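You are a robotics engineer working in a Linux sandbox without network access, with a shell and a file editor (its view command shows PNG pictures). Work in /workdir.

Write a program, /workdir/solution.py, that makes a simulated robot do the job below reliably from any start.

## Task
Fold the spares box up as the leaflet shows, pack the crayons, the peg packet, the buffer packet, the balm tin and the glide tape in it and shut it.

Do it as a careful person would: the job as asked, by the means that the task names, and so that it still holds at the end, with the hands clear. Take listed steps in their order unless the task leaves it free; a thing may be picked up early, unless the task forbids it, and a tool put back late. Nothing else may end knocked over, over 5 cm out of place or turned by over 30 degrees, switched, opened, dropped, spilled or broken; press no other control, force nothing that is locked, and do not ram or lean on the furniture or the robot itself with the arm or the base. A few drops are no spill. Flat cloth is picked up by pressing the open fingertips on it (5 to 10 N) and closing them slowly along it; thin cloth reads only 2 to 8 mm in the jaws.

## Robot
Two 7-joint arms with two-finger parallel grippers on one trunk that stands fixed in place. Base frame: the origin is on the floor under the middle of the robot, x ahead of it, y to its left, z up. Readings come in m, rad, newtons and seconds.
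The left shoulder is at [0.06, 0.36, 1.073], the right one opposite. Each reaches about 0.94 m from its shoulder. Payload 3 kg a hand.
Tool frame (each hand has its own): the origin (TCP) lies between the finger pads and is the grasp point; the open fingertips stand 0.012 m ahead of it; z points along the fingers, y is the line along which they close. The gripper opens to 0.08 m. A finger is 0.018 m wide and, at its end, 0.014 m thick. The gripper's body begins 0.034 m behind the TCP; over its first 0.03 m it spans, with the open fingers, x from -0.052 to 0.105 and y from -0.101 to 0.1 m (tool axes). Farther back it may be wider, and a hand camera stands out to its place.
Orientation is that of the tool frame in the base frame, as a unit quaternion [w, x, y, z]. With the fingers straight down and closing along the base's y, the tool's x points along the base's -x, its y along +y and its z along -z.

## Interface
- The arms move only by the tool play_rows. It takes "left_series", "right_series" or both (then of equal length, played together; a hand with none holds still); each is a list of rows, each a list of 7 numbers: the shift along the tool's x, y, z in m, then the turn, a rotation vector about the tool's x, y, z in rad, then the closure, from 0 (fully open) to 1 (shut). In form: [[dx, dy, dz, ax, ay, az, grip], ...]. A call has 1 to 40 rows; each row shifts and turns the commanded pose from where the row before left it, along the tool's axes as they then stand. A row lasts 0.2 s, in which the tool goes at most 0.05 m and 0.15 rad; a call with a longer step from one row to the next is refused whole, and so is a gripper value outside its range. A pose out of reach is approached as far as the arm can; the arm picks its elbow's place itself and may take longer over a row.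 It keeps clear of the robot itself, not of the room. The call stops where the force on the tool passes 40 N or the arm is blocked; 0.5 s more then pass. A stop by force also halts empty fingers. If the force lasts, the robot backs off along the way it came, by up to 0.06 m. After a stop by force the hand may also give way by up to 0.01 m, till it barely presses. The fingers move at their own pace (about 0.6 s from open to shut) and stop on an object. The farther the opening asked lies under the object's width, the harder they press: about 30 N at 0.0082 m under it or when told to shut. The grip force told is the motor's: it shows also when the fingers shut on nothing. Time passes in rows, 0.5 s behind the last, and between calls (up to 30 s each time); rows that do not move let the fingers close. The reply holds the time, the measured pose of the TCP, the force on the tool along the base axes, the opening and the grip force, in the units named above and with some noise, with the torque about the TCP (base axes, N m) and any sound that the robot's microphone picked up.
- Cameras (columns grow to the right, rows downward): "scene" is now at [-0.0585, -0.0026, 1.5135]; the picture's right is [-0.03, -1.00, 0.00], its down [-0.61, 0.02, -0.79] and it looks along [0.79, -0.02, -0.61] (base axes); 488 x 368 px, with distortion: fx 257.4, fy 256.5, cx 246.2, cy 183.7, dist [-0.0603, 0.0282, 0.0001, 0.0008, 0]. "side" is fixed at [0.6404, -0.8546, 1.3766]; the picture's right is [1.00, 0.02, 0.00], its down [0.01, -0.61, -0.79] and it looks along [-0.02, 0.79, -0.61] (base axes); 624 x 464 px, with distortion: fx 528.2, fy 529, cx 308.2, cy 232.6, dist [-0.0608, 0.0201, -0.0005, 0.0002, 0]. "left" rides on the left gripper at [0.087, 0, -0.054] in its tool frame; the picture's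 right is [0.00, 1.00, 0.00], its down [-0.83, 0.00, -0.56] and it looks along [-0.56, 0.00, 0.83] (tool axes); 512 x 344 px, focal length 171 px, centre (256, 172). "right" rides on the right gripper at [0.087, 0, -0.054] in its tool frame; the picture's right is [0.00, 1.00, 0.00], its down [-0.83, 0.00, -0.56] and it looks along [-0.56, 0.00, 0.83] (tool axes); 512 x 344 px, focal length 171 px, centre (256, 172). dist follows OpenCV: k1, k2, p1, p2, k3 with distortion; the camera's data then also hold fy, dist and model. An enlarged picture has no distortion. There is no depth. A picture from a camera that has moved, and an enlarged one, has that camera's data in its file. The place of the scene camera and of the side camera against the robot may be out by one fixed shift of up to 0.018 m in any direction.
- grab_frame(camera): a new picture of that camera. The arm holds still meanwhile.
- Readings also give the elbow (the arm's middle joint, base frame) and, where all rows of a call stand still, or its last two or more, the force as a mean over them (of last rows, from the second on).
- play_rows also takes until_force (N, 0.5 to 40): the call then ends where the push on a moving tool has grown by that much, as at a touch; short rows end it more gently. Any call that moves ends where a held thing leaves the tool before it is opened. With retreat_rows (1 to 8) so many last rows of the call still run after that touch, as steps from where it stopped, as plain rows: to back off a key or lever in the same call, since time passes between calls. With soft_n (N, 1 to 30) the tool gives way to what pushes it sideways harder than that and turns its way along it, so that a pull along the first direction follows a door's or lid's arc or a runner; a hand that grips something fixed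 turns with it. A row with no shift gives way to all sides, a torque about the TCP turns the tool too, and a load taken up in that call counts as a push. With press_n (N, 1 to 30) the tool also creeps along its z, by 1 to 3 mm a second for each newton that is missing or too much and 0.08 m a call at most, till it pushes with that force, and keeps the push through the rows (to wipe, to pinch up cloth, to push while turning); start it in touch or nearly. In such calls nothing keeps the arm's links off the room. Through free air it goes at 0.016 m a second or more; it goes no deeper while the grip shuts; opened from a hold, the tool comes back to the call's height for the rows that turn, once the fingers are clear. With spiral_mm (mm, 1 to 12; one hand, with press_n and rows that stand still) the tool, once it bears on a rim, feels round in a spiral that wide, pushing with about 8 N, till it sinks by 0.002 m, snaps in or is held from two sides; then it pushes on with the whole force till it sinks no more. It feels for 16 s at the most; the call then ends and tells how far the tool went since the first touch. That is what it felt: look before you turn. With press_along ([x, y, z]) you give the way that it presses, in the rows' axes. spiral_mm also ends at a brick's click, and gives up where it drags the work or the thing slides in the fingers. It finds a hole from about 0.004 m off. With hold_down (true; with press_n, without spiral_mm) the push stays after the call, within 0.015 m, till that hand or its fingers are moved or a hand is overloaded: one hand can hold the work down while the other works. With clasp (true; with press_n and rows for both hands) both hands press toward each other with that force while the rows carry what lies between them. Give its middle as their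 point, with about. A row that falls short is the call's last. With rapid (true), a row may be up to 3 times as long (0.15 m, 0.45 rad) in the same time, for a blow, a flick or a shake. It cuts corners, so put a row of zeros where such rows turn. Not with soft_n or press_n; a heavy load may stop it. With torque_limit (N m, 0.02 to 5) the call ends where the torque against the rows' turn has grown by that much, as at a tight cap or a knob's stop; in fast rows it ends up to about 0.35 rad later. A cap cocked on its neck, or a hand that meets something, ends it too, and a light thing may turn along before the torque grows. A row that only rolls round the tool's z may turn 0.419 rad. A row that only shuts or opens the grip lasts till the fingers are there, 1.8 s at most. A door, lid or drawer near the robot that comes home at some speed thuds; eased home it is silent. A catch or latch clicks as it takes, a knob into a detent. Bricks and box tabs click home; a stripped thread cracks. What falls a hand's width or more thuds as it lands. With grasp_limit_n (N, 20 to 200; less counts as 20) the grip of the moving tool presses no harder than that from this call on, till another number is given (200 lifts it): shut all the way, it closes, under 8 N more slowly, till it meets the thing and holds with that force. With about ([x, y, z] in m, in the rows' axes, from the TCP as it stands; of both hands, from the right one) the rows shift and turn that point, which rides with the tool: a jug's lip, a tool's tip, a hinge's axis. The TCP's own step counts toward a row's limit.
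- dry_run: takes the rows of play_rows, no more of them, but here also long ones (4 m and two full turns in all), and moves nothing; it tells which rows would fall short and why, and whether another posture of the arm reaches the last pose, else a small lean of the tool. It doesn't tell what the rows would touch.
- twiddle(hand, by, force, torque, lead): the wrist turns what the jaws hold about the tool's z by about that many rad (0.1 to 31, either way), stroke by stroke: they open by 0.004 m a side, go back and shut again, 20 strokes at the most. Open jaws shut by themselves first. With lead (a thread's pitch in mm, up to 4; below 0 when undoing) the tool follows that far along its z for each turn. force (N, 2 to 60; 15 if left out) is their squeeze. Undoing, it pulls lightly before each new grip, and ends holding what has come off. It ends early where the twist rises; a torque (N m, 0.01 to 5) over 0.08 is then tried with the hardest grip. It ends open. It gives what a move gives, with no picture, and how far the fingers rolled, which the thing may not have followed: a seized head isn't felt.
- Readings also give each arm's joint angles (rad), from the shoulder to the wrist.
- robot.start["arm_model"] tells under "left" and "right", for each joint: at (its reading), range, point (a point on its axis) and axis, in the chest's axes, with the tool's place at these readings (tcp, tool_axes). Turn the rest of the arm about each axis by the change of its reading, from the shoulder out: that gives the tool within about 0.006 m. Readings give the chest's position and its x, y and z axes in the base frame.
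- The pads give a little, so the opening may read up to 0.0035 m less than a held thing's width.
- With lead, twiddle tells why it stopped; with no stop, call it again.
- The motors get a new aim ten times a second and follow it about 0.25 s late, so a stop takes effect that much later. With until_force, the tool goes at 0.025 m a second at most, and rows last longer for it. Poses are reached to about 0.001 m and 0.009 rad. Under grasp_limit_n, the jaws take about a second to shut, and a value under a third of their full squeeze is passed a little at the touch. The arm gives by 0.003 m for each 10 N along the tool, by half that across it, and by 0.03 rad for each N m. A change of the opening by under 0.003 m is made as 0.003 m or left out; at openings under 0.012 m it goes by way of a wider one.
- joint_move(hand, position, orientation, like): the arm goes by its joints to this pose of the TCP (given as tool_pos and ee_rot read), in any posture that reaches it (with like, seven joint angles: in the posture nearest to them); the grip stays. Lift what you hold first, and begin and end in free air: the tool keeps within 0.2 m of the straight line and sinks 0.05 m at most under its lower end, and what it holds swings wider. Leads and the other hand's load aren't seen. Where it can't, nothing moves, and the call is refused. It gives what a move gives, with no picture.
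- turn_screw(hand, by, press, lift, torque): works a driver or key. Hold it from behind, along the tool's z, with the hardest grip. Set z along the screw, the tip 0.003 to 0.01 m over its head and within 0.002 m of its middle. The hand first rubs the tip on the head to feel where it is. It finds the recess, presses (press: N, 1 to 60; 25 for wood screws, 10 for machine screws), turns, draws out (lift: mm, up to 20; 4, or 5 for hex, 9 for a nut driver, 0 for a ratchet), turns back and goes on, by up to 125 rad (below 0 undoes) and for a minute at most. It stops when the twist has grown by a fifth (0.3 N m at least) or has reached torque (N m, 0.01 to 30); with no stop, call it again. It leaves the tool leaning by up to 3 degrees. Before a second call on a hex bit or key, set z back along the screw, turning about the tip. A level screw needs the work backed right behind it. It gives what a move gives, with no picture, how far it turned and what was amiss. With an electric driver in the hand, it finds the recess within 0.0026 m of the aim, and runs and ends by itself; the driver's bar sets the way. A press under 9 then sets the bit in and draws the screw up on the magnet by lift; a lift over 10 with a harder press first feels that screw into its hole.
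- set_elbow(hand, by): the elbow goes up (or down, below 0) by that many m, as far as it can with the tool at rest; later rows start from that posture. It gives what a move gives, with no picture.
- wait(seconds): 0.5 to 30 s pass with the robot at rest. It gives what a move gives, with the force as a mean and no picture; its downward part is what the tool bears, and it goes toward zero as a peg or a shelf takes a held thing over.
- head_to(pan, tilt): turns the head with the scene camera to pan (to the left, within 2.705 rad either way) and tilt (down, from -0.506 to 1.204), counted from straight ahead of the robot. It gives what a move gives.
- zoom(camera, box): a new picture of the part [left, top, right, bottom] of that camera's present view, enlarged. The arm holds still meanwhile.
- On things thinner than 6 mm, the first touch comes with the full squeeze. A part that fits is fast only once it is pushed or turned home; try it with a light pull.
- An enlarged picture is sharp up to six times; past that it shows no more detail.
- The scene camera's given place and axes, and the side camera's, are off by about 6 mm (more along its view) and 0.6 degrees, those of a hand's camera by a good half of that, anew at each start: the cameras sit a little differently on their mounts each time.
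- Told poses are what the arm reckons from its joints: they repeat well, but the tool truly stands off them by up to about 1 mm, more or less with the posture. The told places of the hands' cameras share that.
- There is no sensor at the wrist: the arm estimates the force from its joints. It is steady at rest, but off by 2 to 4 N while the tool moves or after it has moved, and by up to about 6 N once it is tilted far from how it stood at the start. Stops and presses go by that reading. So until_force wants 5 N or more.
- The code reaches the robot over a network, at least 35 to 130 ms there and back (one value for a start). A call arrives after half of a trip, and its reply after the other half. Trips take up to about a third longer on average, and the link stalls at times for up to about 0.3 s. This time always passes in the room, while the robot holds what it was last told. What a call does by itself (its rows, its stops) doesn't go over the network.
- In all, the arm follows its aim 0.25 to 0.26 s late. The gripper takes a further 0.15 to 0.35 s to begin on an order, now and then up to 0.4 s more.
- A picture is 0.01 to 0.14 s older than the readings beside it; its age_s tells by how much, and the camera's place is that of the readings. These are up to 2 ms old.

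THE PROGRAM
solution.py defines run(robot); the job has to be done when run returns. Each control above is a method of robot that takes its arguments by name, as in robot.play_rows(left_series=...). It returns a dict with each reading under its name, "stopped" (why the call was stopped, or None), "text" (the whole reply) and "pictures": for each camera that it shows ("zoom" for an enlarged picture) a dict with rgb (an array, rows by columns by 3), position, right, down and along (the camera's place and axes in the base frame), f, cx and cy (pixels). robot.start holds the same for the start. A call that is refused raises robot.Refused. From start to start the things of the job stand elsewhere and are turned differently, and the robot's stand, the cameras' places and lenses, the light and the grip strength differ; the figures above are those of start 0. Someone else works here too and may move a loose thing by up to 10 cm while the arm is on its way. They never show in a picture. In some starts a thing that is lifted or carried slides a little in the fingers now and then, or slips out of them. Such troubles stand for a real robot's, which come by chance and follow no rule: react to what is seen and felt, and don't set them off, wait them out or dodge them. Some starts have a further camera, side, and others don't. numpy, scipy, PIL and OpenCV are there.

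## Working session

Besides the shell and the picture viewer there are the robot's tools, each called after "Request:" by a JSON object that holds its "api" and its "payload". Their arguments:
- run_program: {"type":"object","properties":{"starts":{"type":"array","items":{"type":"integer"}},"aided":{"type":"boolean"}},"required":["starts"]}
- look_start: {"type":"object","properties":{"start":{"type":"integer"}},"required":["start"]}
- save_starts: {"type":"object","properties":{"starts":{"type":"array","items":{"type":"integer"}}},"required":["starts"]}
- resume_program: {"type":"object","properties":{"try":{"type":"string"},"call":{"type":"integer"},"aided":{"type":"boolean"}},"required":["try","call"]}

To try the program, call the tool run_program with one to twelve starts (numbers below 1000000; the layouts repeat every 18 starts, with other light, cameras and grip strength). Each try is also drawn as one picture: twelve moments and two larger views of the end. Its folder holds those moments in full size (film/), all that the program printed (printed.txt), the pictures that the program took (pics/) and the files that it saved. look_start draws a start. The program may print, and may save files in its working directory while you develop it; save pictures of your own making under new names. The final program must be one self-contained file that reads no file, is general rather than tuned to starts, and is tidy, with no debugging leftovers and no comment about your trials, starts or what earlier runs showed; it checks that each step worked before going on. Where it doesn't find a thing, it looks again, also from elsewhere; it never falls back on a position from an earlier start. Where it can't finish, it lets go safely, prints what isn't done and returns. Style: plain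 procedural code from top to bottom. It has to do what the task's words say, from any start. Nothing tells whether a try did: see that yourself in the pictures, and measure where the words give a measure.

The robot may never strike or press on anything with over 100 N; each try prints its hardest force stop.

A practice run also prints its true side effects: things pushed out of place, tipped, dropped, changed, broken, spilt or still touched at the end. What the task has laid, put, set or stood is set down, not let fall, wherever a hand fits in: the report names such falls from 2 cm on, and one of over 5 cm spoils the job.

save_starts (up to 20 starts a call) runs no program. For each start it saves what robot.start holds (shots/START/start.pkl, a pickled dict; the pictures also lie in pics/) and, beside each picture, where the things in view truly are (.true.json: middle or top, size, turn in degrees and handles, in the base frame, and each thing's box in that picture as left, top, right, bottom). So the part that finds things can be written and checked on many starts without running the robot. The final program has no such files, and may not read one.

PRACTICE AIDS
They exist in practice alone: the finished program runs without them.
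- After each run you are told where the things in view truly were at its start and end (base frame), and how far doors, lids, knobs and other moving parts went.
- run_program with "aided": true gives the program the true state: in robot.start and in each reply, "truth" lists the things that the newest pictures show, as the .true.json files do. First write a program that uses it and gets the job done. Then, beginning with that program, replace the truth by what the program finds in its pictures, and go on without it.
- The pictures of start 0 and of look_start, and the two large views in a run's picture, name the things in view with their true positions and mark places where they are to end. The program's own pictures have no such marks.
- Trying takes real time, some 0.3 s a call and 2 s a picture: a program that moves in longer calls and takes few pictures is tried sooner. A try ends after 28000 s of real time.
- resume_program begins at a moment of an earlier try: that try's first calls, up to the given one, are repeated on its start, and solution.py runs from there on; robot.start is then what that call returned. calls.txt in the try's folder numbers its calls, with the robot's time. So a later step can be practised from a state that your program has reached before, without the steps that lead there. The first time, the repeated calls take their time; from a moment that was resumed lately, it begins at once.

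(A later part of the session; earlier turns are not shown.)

```bash
cd /workdir && cat src/d_fold.py
```

```text
# ---------------------------------------------------------------- folding

def work(what, action, inside, moved, done):
    """Do a step with the box this far inside the table's edge and look at it, up to four times, till it is done."""
    for _ in range(4):
        if done():
            return
        try:
            if inside:
                slide(inside)
            action()
        except Failed as why:
            print(f'Broke off while {what}: {why}')
            back_off()
        survey(*moved)
    if not done():
        raise Failed(f'{what} did not work')


def overhang(Y=0):
    """How far the box's middle line is inside the table's edge, at this Y."""
    x, y = at([0, Y, 0])[:2]
    return x - world['edge'] + (y - world['edge y']) * np.tan(np.radians(world['edge turn']))


def free_lane():
    """The y for the box at which both ends of the blank are clear of the things on the table."""
    low, high = -200, -20
    for name, spot in world['things'].items():
        x, y, _ = prism(name, *spot, 0).T
        if x.min() < world['x'] + 110 and spot[1] < world['y']:
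            low = max(low, y.max() + 196)
        elif x.min() < world['x'] + 90:
            high = min(high, y.min() - 345)
    return np.clip(-120, low + 20, high - 20) if high - low > 40 else (low + high) / 2


def aim_box(inside):
    world.update(y=world['lane'], yaw=world['edge turn'] + SKEW)
    world['x'] -= overhang() - inside


def drag_blank(inside):
    """Slide the flat blank with the fingertips of both hands."""
    def both(height):
        return {'left': [lowest_at([0, 220, height], (0, -10), -90)], 'right': [lowest_at([0, -40, height], (0, 10), 90)]}

    for hand in HANDS:
        approach(hand, both(130)[hand][0])
    play(both(60))
    play(both(12))
    play(both(-2), step=4)
    aim_box(inside - 0.08 * (overhang() - inside))
    play(both(-2), step=8)
    play(both(6), step=4)
    play(both(80))


def lead_box(inside):
    """Slide the box by its far side, which stands."""
    def pinch(opening):
        side = world['far side']
        return at([96.3 + 38 * cos(side), 35, 1.5 + 38 * sin(side)], (side - 90, 0), 90, opening, (0, 0, 0))

    park('left')
    approach('right', pinch(36))
    go('right', shifted(pinch(36), z=60), step=40)
    go('right', pinch(36), step=12)
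    grip('right', 0, grasp_limit_n=20)
    aim_box(inside)
    go('right', pinch(0), step=8)
    grip('right', 30)


def slide(inside):
    """Bring the box into its lane, along the table's edge and this far inside it."""
    for _ in range(4):
        errors = overhang() - inside, world['y'] - world['lane'], world['yaw'] - world['edge turn'] - SKEW
        if (np.abs(errors) < ([8, 15, 3] if inside > 70 else [5, 15, 1.4])).all():
            return
        (lead_box if world['far side'] > 70 else drag_blank)(inside)
        survey()
    raise Failed('the box does not slide into place')


def start_far_creases():
    """Hold the far panels down and tip the rest of the blank up, so that they stand off the table afterwards."""
    def under(angle, radius=244, height=0):
        return at([96 - radius * cos(angle), -20, radius * sin(angle) + height], (28, 14), 0, 0, (-9, 0, -6))

    park('right')
    hold('left', (118, 131), (0, 0), -180, 80, push=26)
    approach('right', at([-180, -20, 140]))
    go('right', at([-180, -20, 50], (10, 5)), under(0, 274, -10), under(0, 244, -10), step=25)
    go('right', *map(under, np.linspace(0, 54, 12)), step=10)
    wait(5)
    go('right', *map(under, np.linspace(54, 24, 5)), step=10)
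    go('left', shifted(arm['left'], z=16), step=4)
    rise('left')
    go('right', *map(under, np.linspace(24, 0, 5)), under(0, 244, -10), step=8)
    go('right', under(0, 274, -10), at([-180, -20, 50], (10, 5)), at([-180, -20, 140]))
    world['far side'] = world['far wing'] = 24


def fold_far(name, hand, crease, width, top, lean, yaw):
    """Take a raised far panel by its rim with the side of the fingers, and bend it over."""
    def pose(angle):
        if angle >= 80:
            return bearing(crease, (1, 0), angle, width - 11, lean, yaw)
        rim = crease + width * np.array([cos(angle), 0, sin(angle)]) + 1.5 * np.array([sin(angle), 0, -cos(angle)])
        return at(rim - [0.04 * (80 - angle), 0, 0], lean, yaw, 0, (-9, 0, 12 - min(14, rim[2] - 6)))

    first = np.clip(world[name] - 10, 14, 60)
    outside = shifted(pose(first), x=12)
    approach(hand, outside)
    go(hand, shifted(outside, z=60), shifted(outside, z=10), step=40)
    go(hand, outside, *map(pose, [first, *(a for a in range(20, 80, 10) if a > first)]), step=4)
    go(hand, *map(pose, [90, 100, *np.linspace(110, top, 5)]), step=5)
    crease_for(hand, [sin(top), 0, -cos(top)])
    go(hand, *map(pose, [*np.linspace(top, 85, 5), 70]), step=8)
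    go(hand, shifted(arm[hand], x=8))
    rise(hand)
    world[name] = 0.59 * top


def fold_near(name, hand, crease, width, top, lean, holder):
    """Bend a panel that stands over the table's edge up from below."""
    def pose(angle):
        return bearing(crease, (-1, 0), angle, width - 11, lean, 0)

    outside = shifted(pose(-25), x=-40)
    approach(hand, outside, ELBOW_AHEAD)
    go(hand, outside, step=40)
    hold(*holder)
    go(hand, pose(-25), *map(pose, np.linspace(-10, top, 13)), step=6)
    crease_for(hand, [-sin(top), 0, -cos(top)])
    go(hand, *map(pose, np.linspace(top, 60, 6)), step=8)
    rise(holder[0])
    go(holder[0], shifted(arm[holder[0]], y=90 * SIDE[holder[0]], z=50))
    go(hand, shifted(arm[hand], x=-20))
    rise(hand)
    world[name] = 0.59 * top


def fold_far_side():
    park('right')
    hold('left', (-15, 35), (15, 0), 0, 70)
    fold_far('far side', 'right', np.array([96, -30, 1.5]), 51.5, 152, (-8, 15), 180)
    world['far front ear'] = world['far back ear'] = -17


def fold_near_side():
    park('left')
    fold_near('near side', 'right', np.array([-96, -30, 1.5]), 51.5, 152, (48, 6), ('left', (28, 30), (6, 0), -180, 70, 26))
    world['near front ear'] = world['near back ear'] = -19


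def fold_far_wing():
    park('left')
    hold('right', (-17, 206), (17, 0), 0, 70)
    fold_far('far wing', 'left', np.array([92, 255, 1.5]), 42, 157, (-13, -15), -180)


def fold_near_wing():
    park('right')
    fold_near('near wing', 'left', np.array([-92, 256, 1.5]), 42, 157, (47, -7), ('right', (26, 214), (5, 5), 180, 50))


def fold_ear(hand, end, wall):
    """Pinch an ear from above and turn it about its crease."""
    s, e, name = 1 if end == 'far' else -1, 1 if wall == 'back' else -1, f'{end} {wall} ear'
    side = max(world[f'{end} side'], 88)
    upward, inward = np.array([s * cos(side), 0, sin(side)]), np.array([-s * sin(side), 0, cos(side)])
    flip = -180 if name == 'near back ear' else 0

    def pose(angle, opening=0):
        point = [s * 96.3, e * 83, 1.5] + 36 * upward + 44 * (np.array([0, e * cos(angle), 0]) + inward * sin(angle))
        return at(point, (s * (side - 90), 0), s * e * (angle - 90) + flip, opening, (0, 0, 0))

    first = max(world[name], -5)
    approach(hand, pose(first))
    go(hand, shifted(pose(first, 44), z=70), step=40)
    go(hand, pose(first, 44), step=12)
    grip(hand, 0, grasp_limit_n=20)
    if measured(hand)[6] < 0.5:
        raise Failed('the ear is not in the jaws')
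    go(hand, *map(pose, np.linspace(first, 150, 22)[1:]), step=8)
    wait(8)
    go(hand, *map(pose, np.linspace(150, 88, 9)[1:]), step=8)
    grip(hand, 24)
    rise(hand)
    world[name] = 87


def fold_ears(wall):
    hand, holder = HANDS[::-1] if wall == 'front' else HANDS
    park(hand)
    if world['latched']:
        hold(holder, (0, -83), (0, 35), 90, top=54)
    else:
        hold(holder, (8, 200 if wall == 'front' else -165), (0, -15 * SIDE[holder]), -90 * SIDE[holder])
    for end in ('far', 'near') if wall == 'front' else ('near', 'far'):
        if world[f'{end} {wall} ear'] < 78:
            fold_ear(hand, end, wall)


def start_front_wall():
    """Lift the front panels by the corner that stands over the table's edge."""
    def pose(angle):
        return bearing(np.array([-84, -86.5, 1.5]), (0, -1), angle, 98, (20, 40), 90)

    park('right')
    hold('left', (-5, 35), (0, 0), 0, 60)
    outside = shifted(pose(-7), x=-25, y=-12)
    approach('right', outside)
    go('right', shifted(outside, z=60), outside, step=30)
    go('right', pose(-7), step=6)
    go('right', *map(pose, np.linspace(5, 90, 9)), step=8)
    wait(4)
    go('right', *map(pose, np.linspace(80, 30, 5)), step=12)
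    go('right', shifted(arm['right'], y=-25))
    world['front wall'] = 46


def astride(height, lean=0, gap=34, opening=None, Y=-88.5):
    """Jaws either side of the front wall, with the outer fingertip at this height."""
    return shifted(at([0, Y, height], (0, lean), 0, gap, (0, -gap / 2, 12)), opening=opening)


def roll_front_wall():
    """Stand the front wall up, roll the inner wall over the ears, and press its tabs into their slots."""
    def pushing(angle, height, radius):
        point = [0, -86.5 - radius * cos(angle) - 1.5 * sin(angle), height + radius * sin(angle) - 1.5 * cos(angle)]
        return at(point, (0, 12), 0, 34, (0, 31, 12))

    park('right')
    hold('left', (0, 85), (0, -10), -90, 80, push=18, top=49)
    rolled_before = world['inner wall'] > 30
    outside = astride(32, 12, 74, Y=-133) if rolled_before else shifted(pushing(35, 1.5, 92), y=-20)
    approach('right', outside)
    go('right', shifted(outside, z=60), outside, step=30, grasp_limit_n=24)
    if rolled_before:
        go('right', astride(34, 12, 66, Y=-112), astride(42, 12, 50), *[astride(44, 12)] * 3, step=4)
    else:
        go('right', *[pushing(a, 1.5, 92) for a in (40, 55, 70, 85)], step=8)
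        go('right', *[pushing(a, 53, 42) for a in (100, 110, 125, 135, 145, 155, 165, 175)], step=6)
    world.update({'front wall': 50, 'wall top': 56, 'inner wall': 60})
    go('right', astride(42, 10), astride(30, 5), astride(18), astride(12), step=3)
    arm['clicks'] = 0
    walk_tabs()
    go('left', shifted(arm['left'], y=-12), step=3)
    go('left', shifted(arm['left'], z=12), shifted(arm['left'], y=15, z=60), step=6)
    seat_tabs()
    go('right', *[astride(12, 0, 9.5, 30)] * 4, until_force=40)
    go('right', astride(70, 0, 9.5, 30), step=10)


def walk_tabs():
    """Close the jaws on the two walls; rocking them walks the tabs over the floor to their slots."""
    def nudge(*poses, **options):
        go('right', *poses, until_force=40, **options)
        if arm['reply']['stopped']:
            go('left', shifted(holder, z=1.5), step=2, until_force=30)

    holder = arm['left'].copy()
    for gap in (28, 22, 16):
        nudge(*[astride(11, 0, gap)] * 3)
    for stroke in range(18):
        gap = max(measured('right')[6] - 4, 9.5)
        nudge(astride(11, 0, gap, 0), astride(14, 7, gap, 0), astride(11, 0, gap, 0), grasp_limit_n=24 if stroke < 6 else 32)
        if measured('right')[6] < 10.2:
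            return
    raise Failed('the inner wall does not come upright')


def seat_tabs():
    """Rock the double wall and push it down, till both tabs have clicked."""
    for attempt in range(8):
        rocking = [astride(height, lean, 9.5, 0) for height, lean in ((14, 7), (11, 0), (14, -11), (11, 0))]
        go('right', *rocking, until_force=40, grasp_limit_n=22)
        for height in range(7, -10, -2):
            if arm['clicks'] < 2 and force('right')[2] < 28 + attempt:
                go('right', astride(height, 0, 9.5, 0), step=2, until_force=25)
        if arm['clicks'] > 1:
            world.update(LOCKED, latched=True)
            return
        go('right', astride(11, 0, 9.5, 0), *[astride(11, 0, 9.5, 15)] * 4, step=4, until_force=40)
        go('right', *[astride(11, 0, 9.5, 0)] * 3, until_force=40)


def fold_flap():
    """Crease the flap to less than square: its spring against the inner wall is what keeps the lid shut."""
    crease, top = np.array([-overhang(335) - 21, 300.5, 1.5]), 120

    def pose(angle):
        if angle >= 68:
            return bearing(crease, (0, 1), angle, 33, (0, -17), -90)
        rim = crease + 44 * np.array([0, cos(angle), sin(angle)]) + 1.5 * np.array([0, sin(angle), -cos(angle)])
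        return at(rim - [0, 0.04 * (80 - angle), 0], (0, -17), -90, 0, (-9, 0, -1))

    park('left')
    hold('right', (8, 182), (0, 10), 90)
    outside = shifted(pose(0), y=15, z=-3)
    approach('left', outside)
    go('left', shifted(outside, z=30))
    go('left', outside, shifted(pose(0), z=-3), *map(pose, (0, 10, 20, 30)), step=4)
    go('left', *map(pose, [40, 50, 60, 80, 90, 100, 110, top]), step=5)
    crease_for('left', [0, sin(top), -cos(top)])
    go('left', *map(pose, np.linspace(top, 70, 6)), step=8)
    go('left', shifted(arm['left'], y=16))
    world['flap'] = 0.59 * top


def work_ears(wall, inside):
    ears = [f'near {wall} ear', f'far {wall} ear']
    work(f'folding the {wall} ears', lambda: fold_ears(wall), inside, ears,
         lambda: min(world[ear] for ear in ears) >= 78)


def fold_box():
    work('starting the far creases', start_far_creases, 80, ['far side', 'far wing'],
         lambda: min(world['far side'], world['far wing']) > 16)
    work('folding the far side', fold_far_side, 80, ['far side'], lambda: world['far side'] > 78)
    work('folding the near side', fold_near_side, 80, ['near side'], lambda: world['near side'] > 78)
    work_ears('front', 80)
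    work_ears('back', 80)
    work('lifting the front wall', start_front_wall, 53, ['front wall'], lambda: world['front wall'] > 30)
    work('rolling the front wall in', roll_front_wall, 53, ['front wall'], lambda: world['latched'] and world['front wall'] > 80)
    work_ears('back', 53)
    work('folding the far wing', fold_far_wing, 53, ['far wing'], lambda: world['far wing'] > 87)
    work('folding the near wing', fold_near_wing, 53, ['near wing'], lambda: world['near wing'] > 87)
    work('folding the flap', fold_flap, 53, ['flap'], lambda: world['flap'] > 58)
```

```bash
cd /workdir && cat src/c_see.py
```

```text
# ---------------------------------------------------------------- seeing

def outline_marks():
    """Points along the rims of all panels: panel number, place, outward normal, and whether the rim is cut."""
    marks = []
    for number, (name, (_, corners)) in enumerate(PANELS.items()):
        corners = np.array(corners, float)
        creases = [np.array(c[:2], float) for n, (parent, c) in PANELS.items() if parent and name in (n, parent)]
        for a, b in zip(corners, np.roll(corners, -1, axis=0)):
            along, length = unit(b - a), np.linalg.norm(b - a)
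            normal = along[::-1] * [1, -1]
            normal *= np.sign(normal @ (a - corners.mean(axis=0)))
            cut = not any(np.abs((crease - a) @ normal).max() < 0.5 for crease in creases)
            marks += [(number, *a + d * along, 0, *normal, 0, cut) for d in np.arange(4, length - 3, 4)]
    marks = np.array(marks)
    return marks[:, 0].astype(int), marks[:, 1:4], marks[:, 4:7], marks[:, 7] > 0


MARK_PANEL, MARK_PLACE, MARK_NORMAL, MARK_CUT = outline_marks()


def panel_frames(state):
    """For each panel the turn and shift that take it from the flat blank to where it stands."""
    frames = {}
    for name, (parent, corners) in PANELS.items():
        if parent is None:
            frames[name] = rotation([0, 0, state['yaw']]), np.array([state['x'], state['y'], state['table'] + 1.5])
            continue
        a, b, c = np.c_[corners[:3], np.zeros(3)]
        fold = rotation(unit(b - a) * np.sign(np.cross(b - a, c - a)[2]) * state[name])
        turn, shift = frames[parent]
        frames[name] = turn @ fold, shift + turn @ (a - fold @ a)
    return np.array([f[0] for f in frames.values()]), np.array([f[1] for f in frames.values()])


def picture(hand):
    """A picture of the hand's camera, with a measure of teal that is naught on wood, grey and black."""
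    view = dict(arm['robot'].grab_frame(camera=hand)['pictures'][hand], hand=hand)
    return analysed(view)


def analysed(view):
    view['smooth'] = cv2.GaussianBlur(np.asarray(view['rgb'], np.float32), (0, 0), 0.7)
    red, green, blue = cv2.split(view['smooth'])
    view['teal'] = 3 * green - 2 * red - blue
    view['purity'] = np.where((blue > red) & (blue > 0.7 * green), view['teal'] / (green + 8), 0)
    return view


def camera(view, state):
    axes = np.array([view['right'], view['down'], view['along']])
    error = np.array([state[k] for k in MOUNT[view['hand']]])
    return 1000 * np.array(view['position']) + error[:3] @ axes, rotation(error[3:]) @ axes


def project(view, state, points):
    eye, axes = camera(view, state)
    local = (points - eye) @ axes.T
    return local[..., :2] / np.maximum(local[..., 2:], 1) * view['f'] + [view['cx'], view['cy']]


def ground(view, pixels, height):
    """Where the lines of sight through these pixels come down to this height."""
    eye, axes = camera(view, world)
    rays = (pixels - [view['cx'], view['cy']]) / view['f'] @ axes[:2] + axes[2]
    return eye + rays * (height - eye[2]) / np.minimum(rays[..., 2:], -1e-3)


def sample(image, pixels, outside=np.nan):
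    return map_coordinates(image, [pixels[..., 1], pixels[..., 0]], order=1, cval=outside)


def rim_points(view, state, frames):
    """Where the teal ends at each mark, the way out of the panel as the camera sees it, and the rim's seen width."""
    turns, shifts = frames[0][MARK_PANEL], frames[1][MARK_PANEL]
    points = np.einsum('nij,nj->ni', turns, MARK_PLACE) + shifts
    normal, face = np.einsum('nij,nj->ni', turns, MARK_NORMAL), turns[:, :, 2]
    toward = unit(camera(view, state)[0] - points)
    facing, edge_on = (toward * face).sum(1, keepdims=True), (toward * normal).sum(1, keepdims=True)
    out = unit(normal * np.abs(facing) - face * np.sign(facing) * edge_on)
    points += 1.5 * np.where(MARK_CUT[:, None], face * np.sign(facing), out)
    return points, out, np.abs(facing[:, 0]), 3 * edge_on[:, 0]


def covered(eye, points, frames):
    """For each point and each panel: how far the panel lies before it on the line of sight (NaN if off that line)."""
    ahead = []
    for turn, shift, (_, corners) in zip(*frames, PANELS.values()):
        begin, ray = (eye - shift) @ turn, (points - eye) @ turn
        part = -begin[2] / np.where(np.abs(ray[:, 2]) < 1e-6, 1e-6, ray[:, 2])
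        offset = (begin + part[:, None] * ray)[:, None, :2] - corners
        edges = np.roll(corners, -1, axis=0) - corners
        sides = edges[:, 0] * offset[..., 1] - edges[:, 1] * offset[..., 0]
        inside = ((sides > 0).all(axis=1) | (sides < 0).all(axis=1)) & (part > 0)
        ahead.append(np.where(inside, (1 - part) * np.linalg.norm(ray, axis=1), np.nan))
    return np.array(ahead).T


def visible_rims(view, state):
    """The marks at which this camera should see teal end: their numbers, pixels and outward directions."""
    frames, eye = panel_frames(state), camera(view, state)[0]
    points, out, facing, rim = rim_points(view, state, frames)
    hidden = (covered(eye, points - 2 * out, frames) > 2.5).any(axis=1)
    backed = np.isfinite(covered(eye, points - 4 * out, frames)).any(axis=1)
    clear = np.isnan(covered(eye, points + 4 * out, frames)).all(axis=1)
    pixels = project(view, state, points)
    along = np.cross(out, unit(eye - points))
    way = unit(project(view, state, points + along) - pixels)[:, ::-1] * [1, -1]
    way *= np.sign(((project(view, state, points + out) - pixels) * way).sum(axis=1))[:, None]
    framed = ((pixels > 6) & (pixels < CLEAR_VIEW)).all(axis=1)
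    numbers = np.flatnonzero(framed & ~hidden & backed & (clear | MARK_CUT & (rim > 2)))
    return numbers, pixels[numbers], way[numbers]


def find_rims(view, state, reach):
    """The visible marks, whether teal ends within `reach` pixels of each, where it does, and the outward way."""
    numbers, pixels, way = visible_rims(view, state)
    steps = np.arange(-reach - 2, reach + 2.1, 0.5)
    line = pixels[:, None] + steps[:, None] * way[:, None]
    teal, purity = sample(view['teal'], line), sample(view['purity'], line)
    drop = np.nan_to_num(teal[:, 2:-6] - teal[:, 6:-2])
    inner, outer = np.fmax(purity[:, :-8], purity[:, 2:-6]), np.fmin(purity[:, 8:], purity[:, 6:-2])
    merit = drop * ((inner > 0.5) & (outer < 0.72 * inner) & (drop > 8)) / (1 + (steps[4:-4] / reach) ** 2)
    rows, best = np.arange(len(numbers)), merit.argmax(axis=1)
    middle = np.clip(best, 1, drop.shape[1] - 2)
    before, peak, after = (drop[rows, middle + k] for k in (-1, 0, 1))
    offset = steps[4 + middle] + np.clip(0.25 * (after - before) / np.maximum(2 * peak - before - after, 0.1), -1, 1)
    return numbers, merit[rows, best] > 0, pixels + offset[:, None] * way, way


def fit(views, spread, reaches=(8, 5, 3, 2)):
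    """Refine the values of `world` that are named in `spread` (name: how far it may be out) on the card's rims."""
    names = list(spread)
    guess, sigma = np.array([world[k] for k in names]), np.array(list(spread.values()))

    def misfit(values):
        state = {**world, **dict(zip(names, values))}
        frames = panel_frames(state)
        return np.concatenate([(values - guess) / sigma] + [
            ((project(view, state, rim_points(view, state, frames)[0][numbers]) - pixels) * way).sum(axis=1)[found]
            for view, (numbers, found, pixels, way) in zip(views, rims)])

    for reach in reaches:
        rims = [find_rims(view, world, reach) for view in views]
        best = least_squares(misfit, [world[k] for k in names], loss='cauchy', f_scale=reach / 4, max_nfev=15)
        world.update(zip(names, best.x))


def support(views, state, names=tuple(PANELS), reach=1.5):
    """How many of these panels' marks are seen where they should be, and how many should be seen."""
    wanted = [list(PANELS).index(name) for name in names]
    rims = [find_rims(view, state, reach) for view in views]
    found = np.concatenate([found[np.isin(MARK_PANEL[numbers], wanted)] for numbers, found, _, _ in rims])
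    return found.sum(), max(len(found), 1)


def search_box(views, span, turn):
    """Try places up to `span` mm and `turn` degrees from the one believed, and take the best."""
    steps = np.arange(-span, span + 1, 7)
    grid = np.array([(x, y, 0) for x in steps for y in steps])
    centre, best = np.array([world['x'], world['y'], 0]), (-np.inf,)
    for yaw in world['yaw'] + np.arange(-turn, turn + 1, 4):
        state, score = {**world, 'yaw': yaw}, 0
        for view in views:
            numbers = visible_rims(view, state)[0][::4]
            points, out = (v[numbers] for v in rim_points(view, state, panel_frames(state))[:2])
            teal = (view['purity'] > 0.5).astype(np.float32)
            for offset in (-7, 7):
                pixels = project(view, state, points + offset * out + grid[:, None])
                score = score - np.sign(offset) * sample(teal, pixels, 0.5).sum(axis=1) / max(len(numbers), 1)
        best = max(best, (score.max(), *(centre + grid[score.argmax()])[:2], yaw))
    world.update(x=best[1], y=best[2], yaw=best[3])


def viewpoints(raised=0):
    """A picture from each hand, from over the two ends of the box."""
    for hand in HANDS[::-1]:
        rise(hand)
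    for hand, y in (('right', -140), ('left', 240)):
        hover(hand, [min(world['x'], 620) + 50, world['y'] + y, world['table'] + 220 + raised, -12, 0, 0, 80])
    return [picture(hand) for hand in HANDS]


def survey(*moved):
    """Find the box again, and the angles of the named creases, which may be anywhere."""
    for raised in (0, 50, 25):
        try:
            views = viewpoints(raised)
        except Failed:
            back_off()
            continue
        if locate(views, moved):
            return views
    raise Failed('the box is not seen as it should be')


def stray_area(views, state):
    """How many pixels are teal where the box should not be, or not teal where it should be."""
    frames, total = panel_frames(state), 0
    for view in views:
        drawn = np.zeros(view['purity'].shape, np.uint8)
        for turn, shift, (_, corners) in zip(*frames, PANELS.values()):
            cv2.fillConvexPoly(drawn, project(view, state, corners @ turn.T[:2] + shift).round().astype(np.int32), 1)
        total += np.count_nonzero(drawn != (view['purity'] > 0.5))
    return total


def search_crease(views, name):
    """Try all angles of a crease, and take the best."""
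    carried = [name] + [n for n, (parent, _) in PANELS.items() if parent == name]

    def merit(angle):
        found, expected = support(views, {**world, name: angle}, carried)
        return found - 0.4 * expected - stray_area(views, {**world, name: angle}) / 40 - abs(angle - world[name]) / 15

    world[name] = max(np.arange(-9, 130, 3.0), key=merit)


def locate(views, moved=()):
    """Fit the box to these views; search farther round if they don't bear the fit out."""
    place = {'x': 20, 'y': 20, 'yaw': 10}
    believed = dict(world)
    for span in (0, 126):
        if span:
            search_box(views, span, 32)
        fit(views, place, (8, 5, 3))
        for name in moved * len(moved):
            search_crease(views, name)
        fast = LOCKED if world['latched'] else ('wall top', 'inner wall')
        standing = [name for name in PANELS if (abs(world[name]) > 10 or name in moved) and name not in fast]
        fit(views, {**place, **{name: 3 for name in standing}}, (3, 2, 2))
        found, expected = support(views, world)
        if found > 0.65 * expected:
            return True
        world.update(believed)
    return False


def approach(hand, q, posture=None):
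    """Go to the place over pose q, and make sure from there that the box is still where it was seen."""
    hover(hand, q, posture=posture)
    check_box(hand)


def check_box(hand):
    """Fail if this hand's camera shows the box elsewhere, unless a survey has just refuted the same doubt."""
    view, believed = picture(hand), dict(world)
    fit([view], {'x': 20, 'y': 20, 'yaw': 10}, (12, 6, 3))
    found, expected = support([view], world, reach=3)
    moved = np.linalg.norm([(world[k] - believed[k]) * scale for k, scale in (('x', 1), ('y', 1), ('yaw', 2))])
    world.update(believed)
    doubt = np.r_[arm[hand][:3], world['x'], world['y']]
    if expected > 60 and (moved > 11 or found < 0.33 * expected) and np.linalg.norm(doubt - world['doubt']) > 4:
        world['doubt'] = doubt
        raise Failed('the box is not where it was')


def calibrate(raised):
    """Find the flat blank, and from several views of it the errors of the two camera mounts."""
    views = viewpoints(30 + raised)
    search_box(views, 210, 44)
    fit(views, {'x': 20, 'y': 20, 'yaw': 10})
    middle, table = world['y'] + 75, world['table'] + raised / 2
    for hand in HANDS:
        park(OTHER[hand])
        s = SIDE[hand]
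        for q in ([660, middle, table + 170, -15, 0, 0], [640, middle + 40 * s, table + 230, 0, 15 * s, -90 * s],
                  [640, middle, table + 200, 15, 0, -170 * s], [670, middle + 130 * s, table + 130, -8, 0, 0]):
            hover(hand, [*q, 80], table + 120)
            views.append(picture(hand))
    mounts = {key: 3 if k < 3 else 0.3 for hand in HANDS for k, key in enumerate(MOUNT[hand])}
    fit(views, {'x': 20, 'y': 20, 'yaw': 10, **mounts}, (10, 6, 3, 2, 2))
    if any(found < 0.55 * expected for found, expected in (support([view], world) for view in views)):
        raise Failed('the views of the blank do not agree')


def find_edge(views):
    """The table's near edge: its x abreast of the box, and its turn."""
    xs, ys = np.arange(400, 720.0), world['y'] + np.arange(-330, 480, 6.0)
    ground = np.stack([*np.meshgrid(xs, ys), np.full((len(ys), len(xs)), world['table'])], axis=-1)
    points = []
    for view in views:
        red, _, blue = (sample(c, project(view, world, ground)) for c in cv2.split(view['smooth']))
        wood = np.nan_to_num(red - blue)
        step = cv2.filter2D(wood, -1, np.r_[-np.ones(8), 0, np.ones(8)][None] / 8)
        best = step.argmax(axis=1)
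        rows = np.arange(len(ys))
        good = (step[rows, best] > 20) & (np.abs(red - blue)[rows, np.maximum(best - 8, 0)] < 25)
        points += list(zip(xs[best[good]], ys[good] - world['y']))
    if len(points) < 40:
        raise Failed("the table's edge is not seen")
    x, y = np.array(points).T
    line = least_squares(lambda p: p[0] + p[1] * y / 100 - x, [np.median(x), 0], loss='cauchy').x
    world.update({'edge': line[0], 'edge y': world['y'], 'edge turn': -np.degrees(np.arctan(line[1] / 100))})


def block(size, round_):
    """The corners of a thing of this size round its middle: the lower ones, then the upper ones."""
    turns = np.arange(0, 360, 15)
    ring = np.c_[cos(turns), sin(turns)] if round_ else np.array([(1, 1), (1, -1), (-1, -1), (-1, 1)])
    return np.vstack([np.c_[ring, np.full(len(ring), z)] for z in (-1, 1)]) * size / 2


def prism(name, x, y, yaw, foot, tipped=False):
    """The corners of a thing that lies level at this place, as it last lay or tipped over sideways."""
    corners = block(world['sizes'][name], THINGS[name][1])[:, [0, 2, 1] if tipped else [0, 1, 2]]
    return corners @ rotation([0, 0, yaw]).T + [x, y, foot + corners[:, 2].max()]


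def colours(view, name):
    """Masks of a picture: the thing's own colour, what would suit the thing or its label, and what is unlike wood."""
    pixels = np.mgrid[:CLEAR_VIEW[0]:6, :CLEAR_VIEW[1]:6].reshape(2, -1).T
    x, y, _ = ground(view, pixels, world['table']).T
    wood = view['smooth'][pixels[:, 1], pixels[:, 0]]
    wood = np.median([128 * WOOD, *wood[(x > 560) & (x < 1000) & (np.abs(y) < 600) & (wood[:, 0] > 1.15 * wood[:, 2])]], axis=0)
    balanced = np.float32(view['smooth'] * WOOD * wood.mean() / wood)
    hue, saturation, value = cv2.split(cv2.cvtColor(balanced / 255, cv2.COLOR_RGB2HSV))
    (first, last), least = THINGS[name][2:4]
    off_hue = np.abs((hue - (first + last) / 2 + 180) % 360 - 180) - (last - first) / 2
    own = (off_hue < 0) & (saturation > least) & (value > 0.1)
    card = (hue > 160) & (hue < 202) & (saturation > 0.3)
    suits = own | ~card & ((off_hue < 35) | (saturation < 0.3) & (value > 0.2))
    tint = (balanced + 3) / (balanced.mean(axis=2, keepdims=True) + 3)
    unlike = np.clip(2 * np.linalg.norm(tint - WOOD, axis=2) / np.linalg.norm(WOOD - 1) - 0.7, own, 1)
    return own, np.float32(suits), np.float32(unlike)


def contrast(view, mask, corners, blur=1):
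    """How much higher the mask is just inside the outline of these corners than just outside it."""
    hull = cv2.convexHull(project(view, world, corners).astype(np.float32))[:, 0]
    edges = np.roll(hull, -1, axis=0) - hull
    rim = hull + np.linspace(0.06, 0.94, 8)[:, None, None] * edges
    out = unit(edges)[:, ::-1] * [1, -1]
    reach = blur * np.sqrt(cv2.contourArea(hull)) * np.array([0.025, 0.06, 0.13])[:, None, None, None] * out
    step = sample(mask, rim - reach, 0.5) - sample(mask, rim + reach, 0.5)
    return np.average(step.mean(axis=(0, 1)), weights=np.linalg.norm(edges, axis=1))


def in_box_frame(points):
    return (np.array(points)[..., :2] - [world['x'], world['y']]) @ rotation([0, 0, world['yaw']])[:2, :2]


def foot_at(spot):
    """The height of what a thing lies on: the card or the table."""
    X, Y = in_box_frame(spot)
    return world['table'] + (3 if abs(X) < 96 and -86 < Y < 300 else 0)


def rivalled(view, name, corners):
    """Whether this outline holds clearly more of another thing's colour than of the named one's."""
    drawn = np.zeros(view['purity'].shape, np.uint8)
    cv2.fillConvexPoly(drawn, cv2.convexHull(project(view, world, corners).astype(np.int32)), 1)
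    areas = {other: drawn[colours(view, other)[0]].sum() for other in THINGS}
    return max(areas.values()) > areas[name] + 0.07 * drawn.sum()


def find_thing(view, name, least=0.48, tipped=False):
    """The x, y and yaw of a thing, from the outline that fits best round a patch of its colour; None if it isn't seen."""
    size, round_ = world['sizes'][name], THINGS[name][1]
    own, suits, unlike_wood = colours(view, name)
    count, blobs = cv2.connectedComponents(cv2.dilate(own.astype(np.uint8), np.ones((5, 5), np.uint8)))
    eye, axes = camera(view, world)
    patches, found = [], []
    for k in range(1, count):
        pixels = np.argwhere(own & (blobs == k))[:, ::-1]
        spot = ground(view, pixels.mean(axis=0), world['table'] + size[2 - tipped])
        depth = (spot - eye) @ axes[2]
        area = len(pixels) * (depth / view['f']) ** 2
        if depth < 600 and 430 < spot[0] < 1060 and 30 < area < 6000:
            patches.append((area, *spot[:2]))
    for _, *spot in sorted(patches)[-6:]:
        foot = foot_at(spot)
        mask = suits if foot > world['table'] else suits * unlike_wood

        def misfit(p, blur=1):
            return -contrast(view, mask, prism(name, *p, foot, tipped), blur)

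        steps, yaws = np.arange(-5, 6) * size[0] / 10, [0] if round_ and not tipped else range(0, 180, 20)
        tries = [(spot[0] + x, spot[1] + y, yaw) for x in steps for y in steps for yaw in yaws]
        for guess in sorted(tries, key=lambda p: misfit(p, 2))[:3]:
            simplex = guess + np.vstack([np.zeros(3), np.diag([4, 4, 8])])
            best = minimize(misfit, guess, method='Nelder-Mead', options={'initial_simplex': simplex, 'xatol': 0.1})
            if best.fun < -least and not rivalled(view, name, prism(name, *best.x, foot, tipped)):
                found.append((best.fun, *best.x))
    return np.array(min(found)[1:]) if found else None


def edginess(view):
    """A measure from 0 to 1 of how sharply the colour changes at each pixel, in light and shade alike."""
    level = np.log(view['smooth'] + 20)
    slope = np.sqrt(sum(np.square(cv2.Sobel(level, -1, *order) / 8).sum(axis=2) for order in ((1, 0), (0, 1))))
    return cv2.GaussianBlur(slope / (slope + 0.15), (0, 0), 0.7)


def on_edges(view, edges, corners):
    """How well the outline of a thing, and that of its face toward the camera, lie on a picture's edges."""
    faces = corners.reshape(2, -1, 3)
    face = faces[np.linalg.norm(faces.mean(axis=1) - camera(view, world)[0], axis=1).argmin()]
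    total = 0
    for points in (corners, face):
        hull = cv2.convexHull(project(view, world, points).astype(np.float32))[:, 0]
        sides = np.roll(hull, -1, axis=0) - hull
        values = sample(edges, hull + np.linspace(0.06, 0.94, 8)[:, None, None] * sides, 0)
        total += np.average(values.mean(axis=0), weights=np.linalg.norm(sides, axis=1)) / 2
    return total


def fit_fallen(views, name, spot):
    """The middle and the axes of a thing near this spot that may lie anyhow, and how well its outline fits."""
    size, round_ = THINGS[name][:2]
    corners, foot = block(size, round_), foot_at(spot)
    masks = [suits * unlike_wood for _, suits, unlike_wood in (colours(view, name) for view in views)]
    edges = [edginess(view) for view in views]

    def axes(p):
        return Rotation.from_euler('ZYX', p[3:], degrees=True).as_matrix()

    def misfit(p, blur):
        points = corners @ axes(p).T + p[:3]
        merit = np.mean([contrast(view, mask, points, blur) for view, mask in zip(views, masks)])
        if blur == 1:
            merit += 2 * np.mean([on_edges(view, edge, points) for view, edge in zip(views, edges)])
        return max(foot - 1 - points[:, 2].min(), 0) / 20 - merit

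    def refined(guess, blur, calls):
        simplex = guess + np.vstack([np.zeros(6), np.diag([2, 2, -3, 5, 8, 8]) * blur])
        return minimize(misfit, guess, (blur,), 'Nelder-Mead', options={'initial_simplex': simplex, 'maxfev': calls}).x

    def resting(place, turn, lift):
        p = np.array([*place, 0, *turn])
        p[2] = foot + lift - (corners @ axes(p).T)[:, 2].min()
        return p

    if round_:
        kinds = [[(yaw, pitch, 0) for yaw in range(0, 360, 20)] for pitch in (0, 25, 50, 75)]
    else:
        kinds = [[(yaw, pitch, roll) for yaw in range(0, 360, 20)] for pitch in (0, 30, 65) for roll in (0, 40, 90)]
    guesses = [min((resting(spot[:2], turn, lift) for turn in turns), key=lambda p: misfit(p, 2)) for turns in kinds for lift in (0, 20)]
    guesses = sorted((refined(guess, 2, 100) for guess in guesses), key=lambda p: misfit(p, 2))[:5]
    guesses += [resting(p[:2], (p[3], 0, np.round(p[5] / 90) * 90), lift) for p in guesses[:2] for lift in (0, 19)]
    best = refined(min((refined(guess, 1, 200) for guess in guesses), key=lambda p: misfit(p, 1)), 1, 300)
    return best[:3], axes(best), -misfit(best, 1)
```

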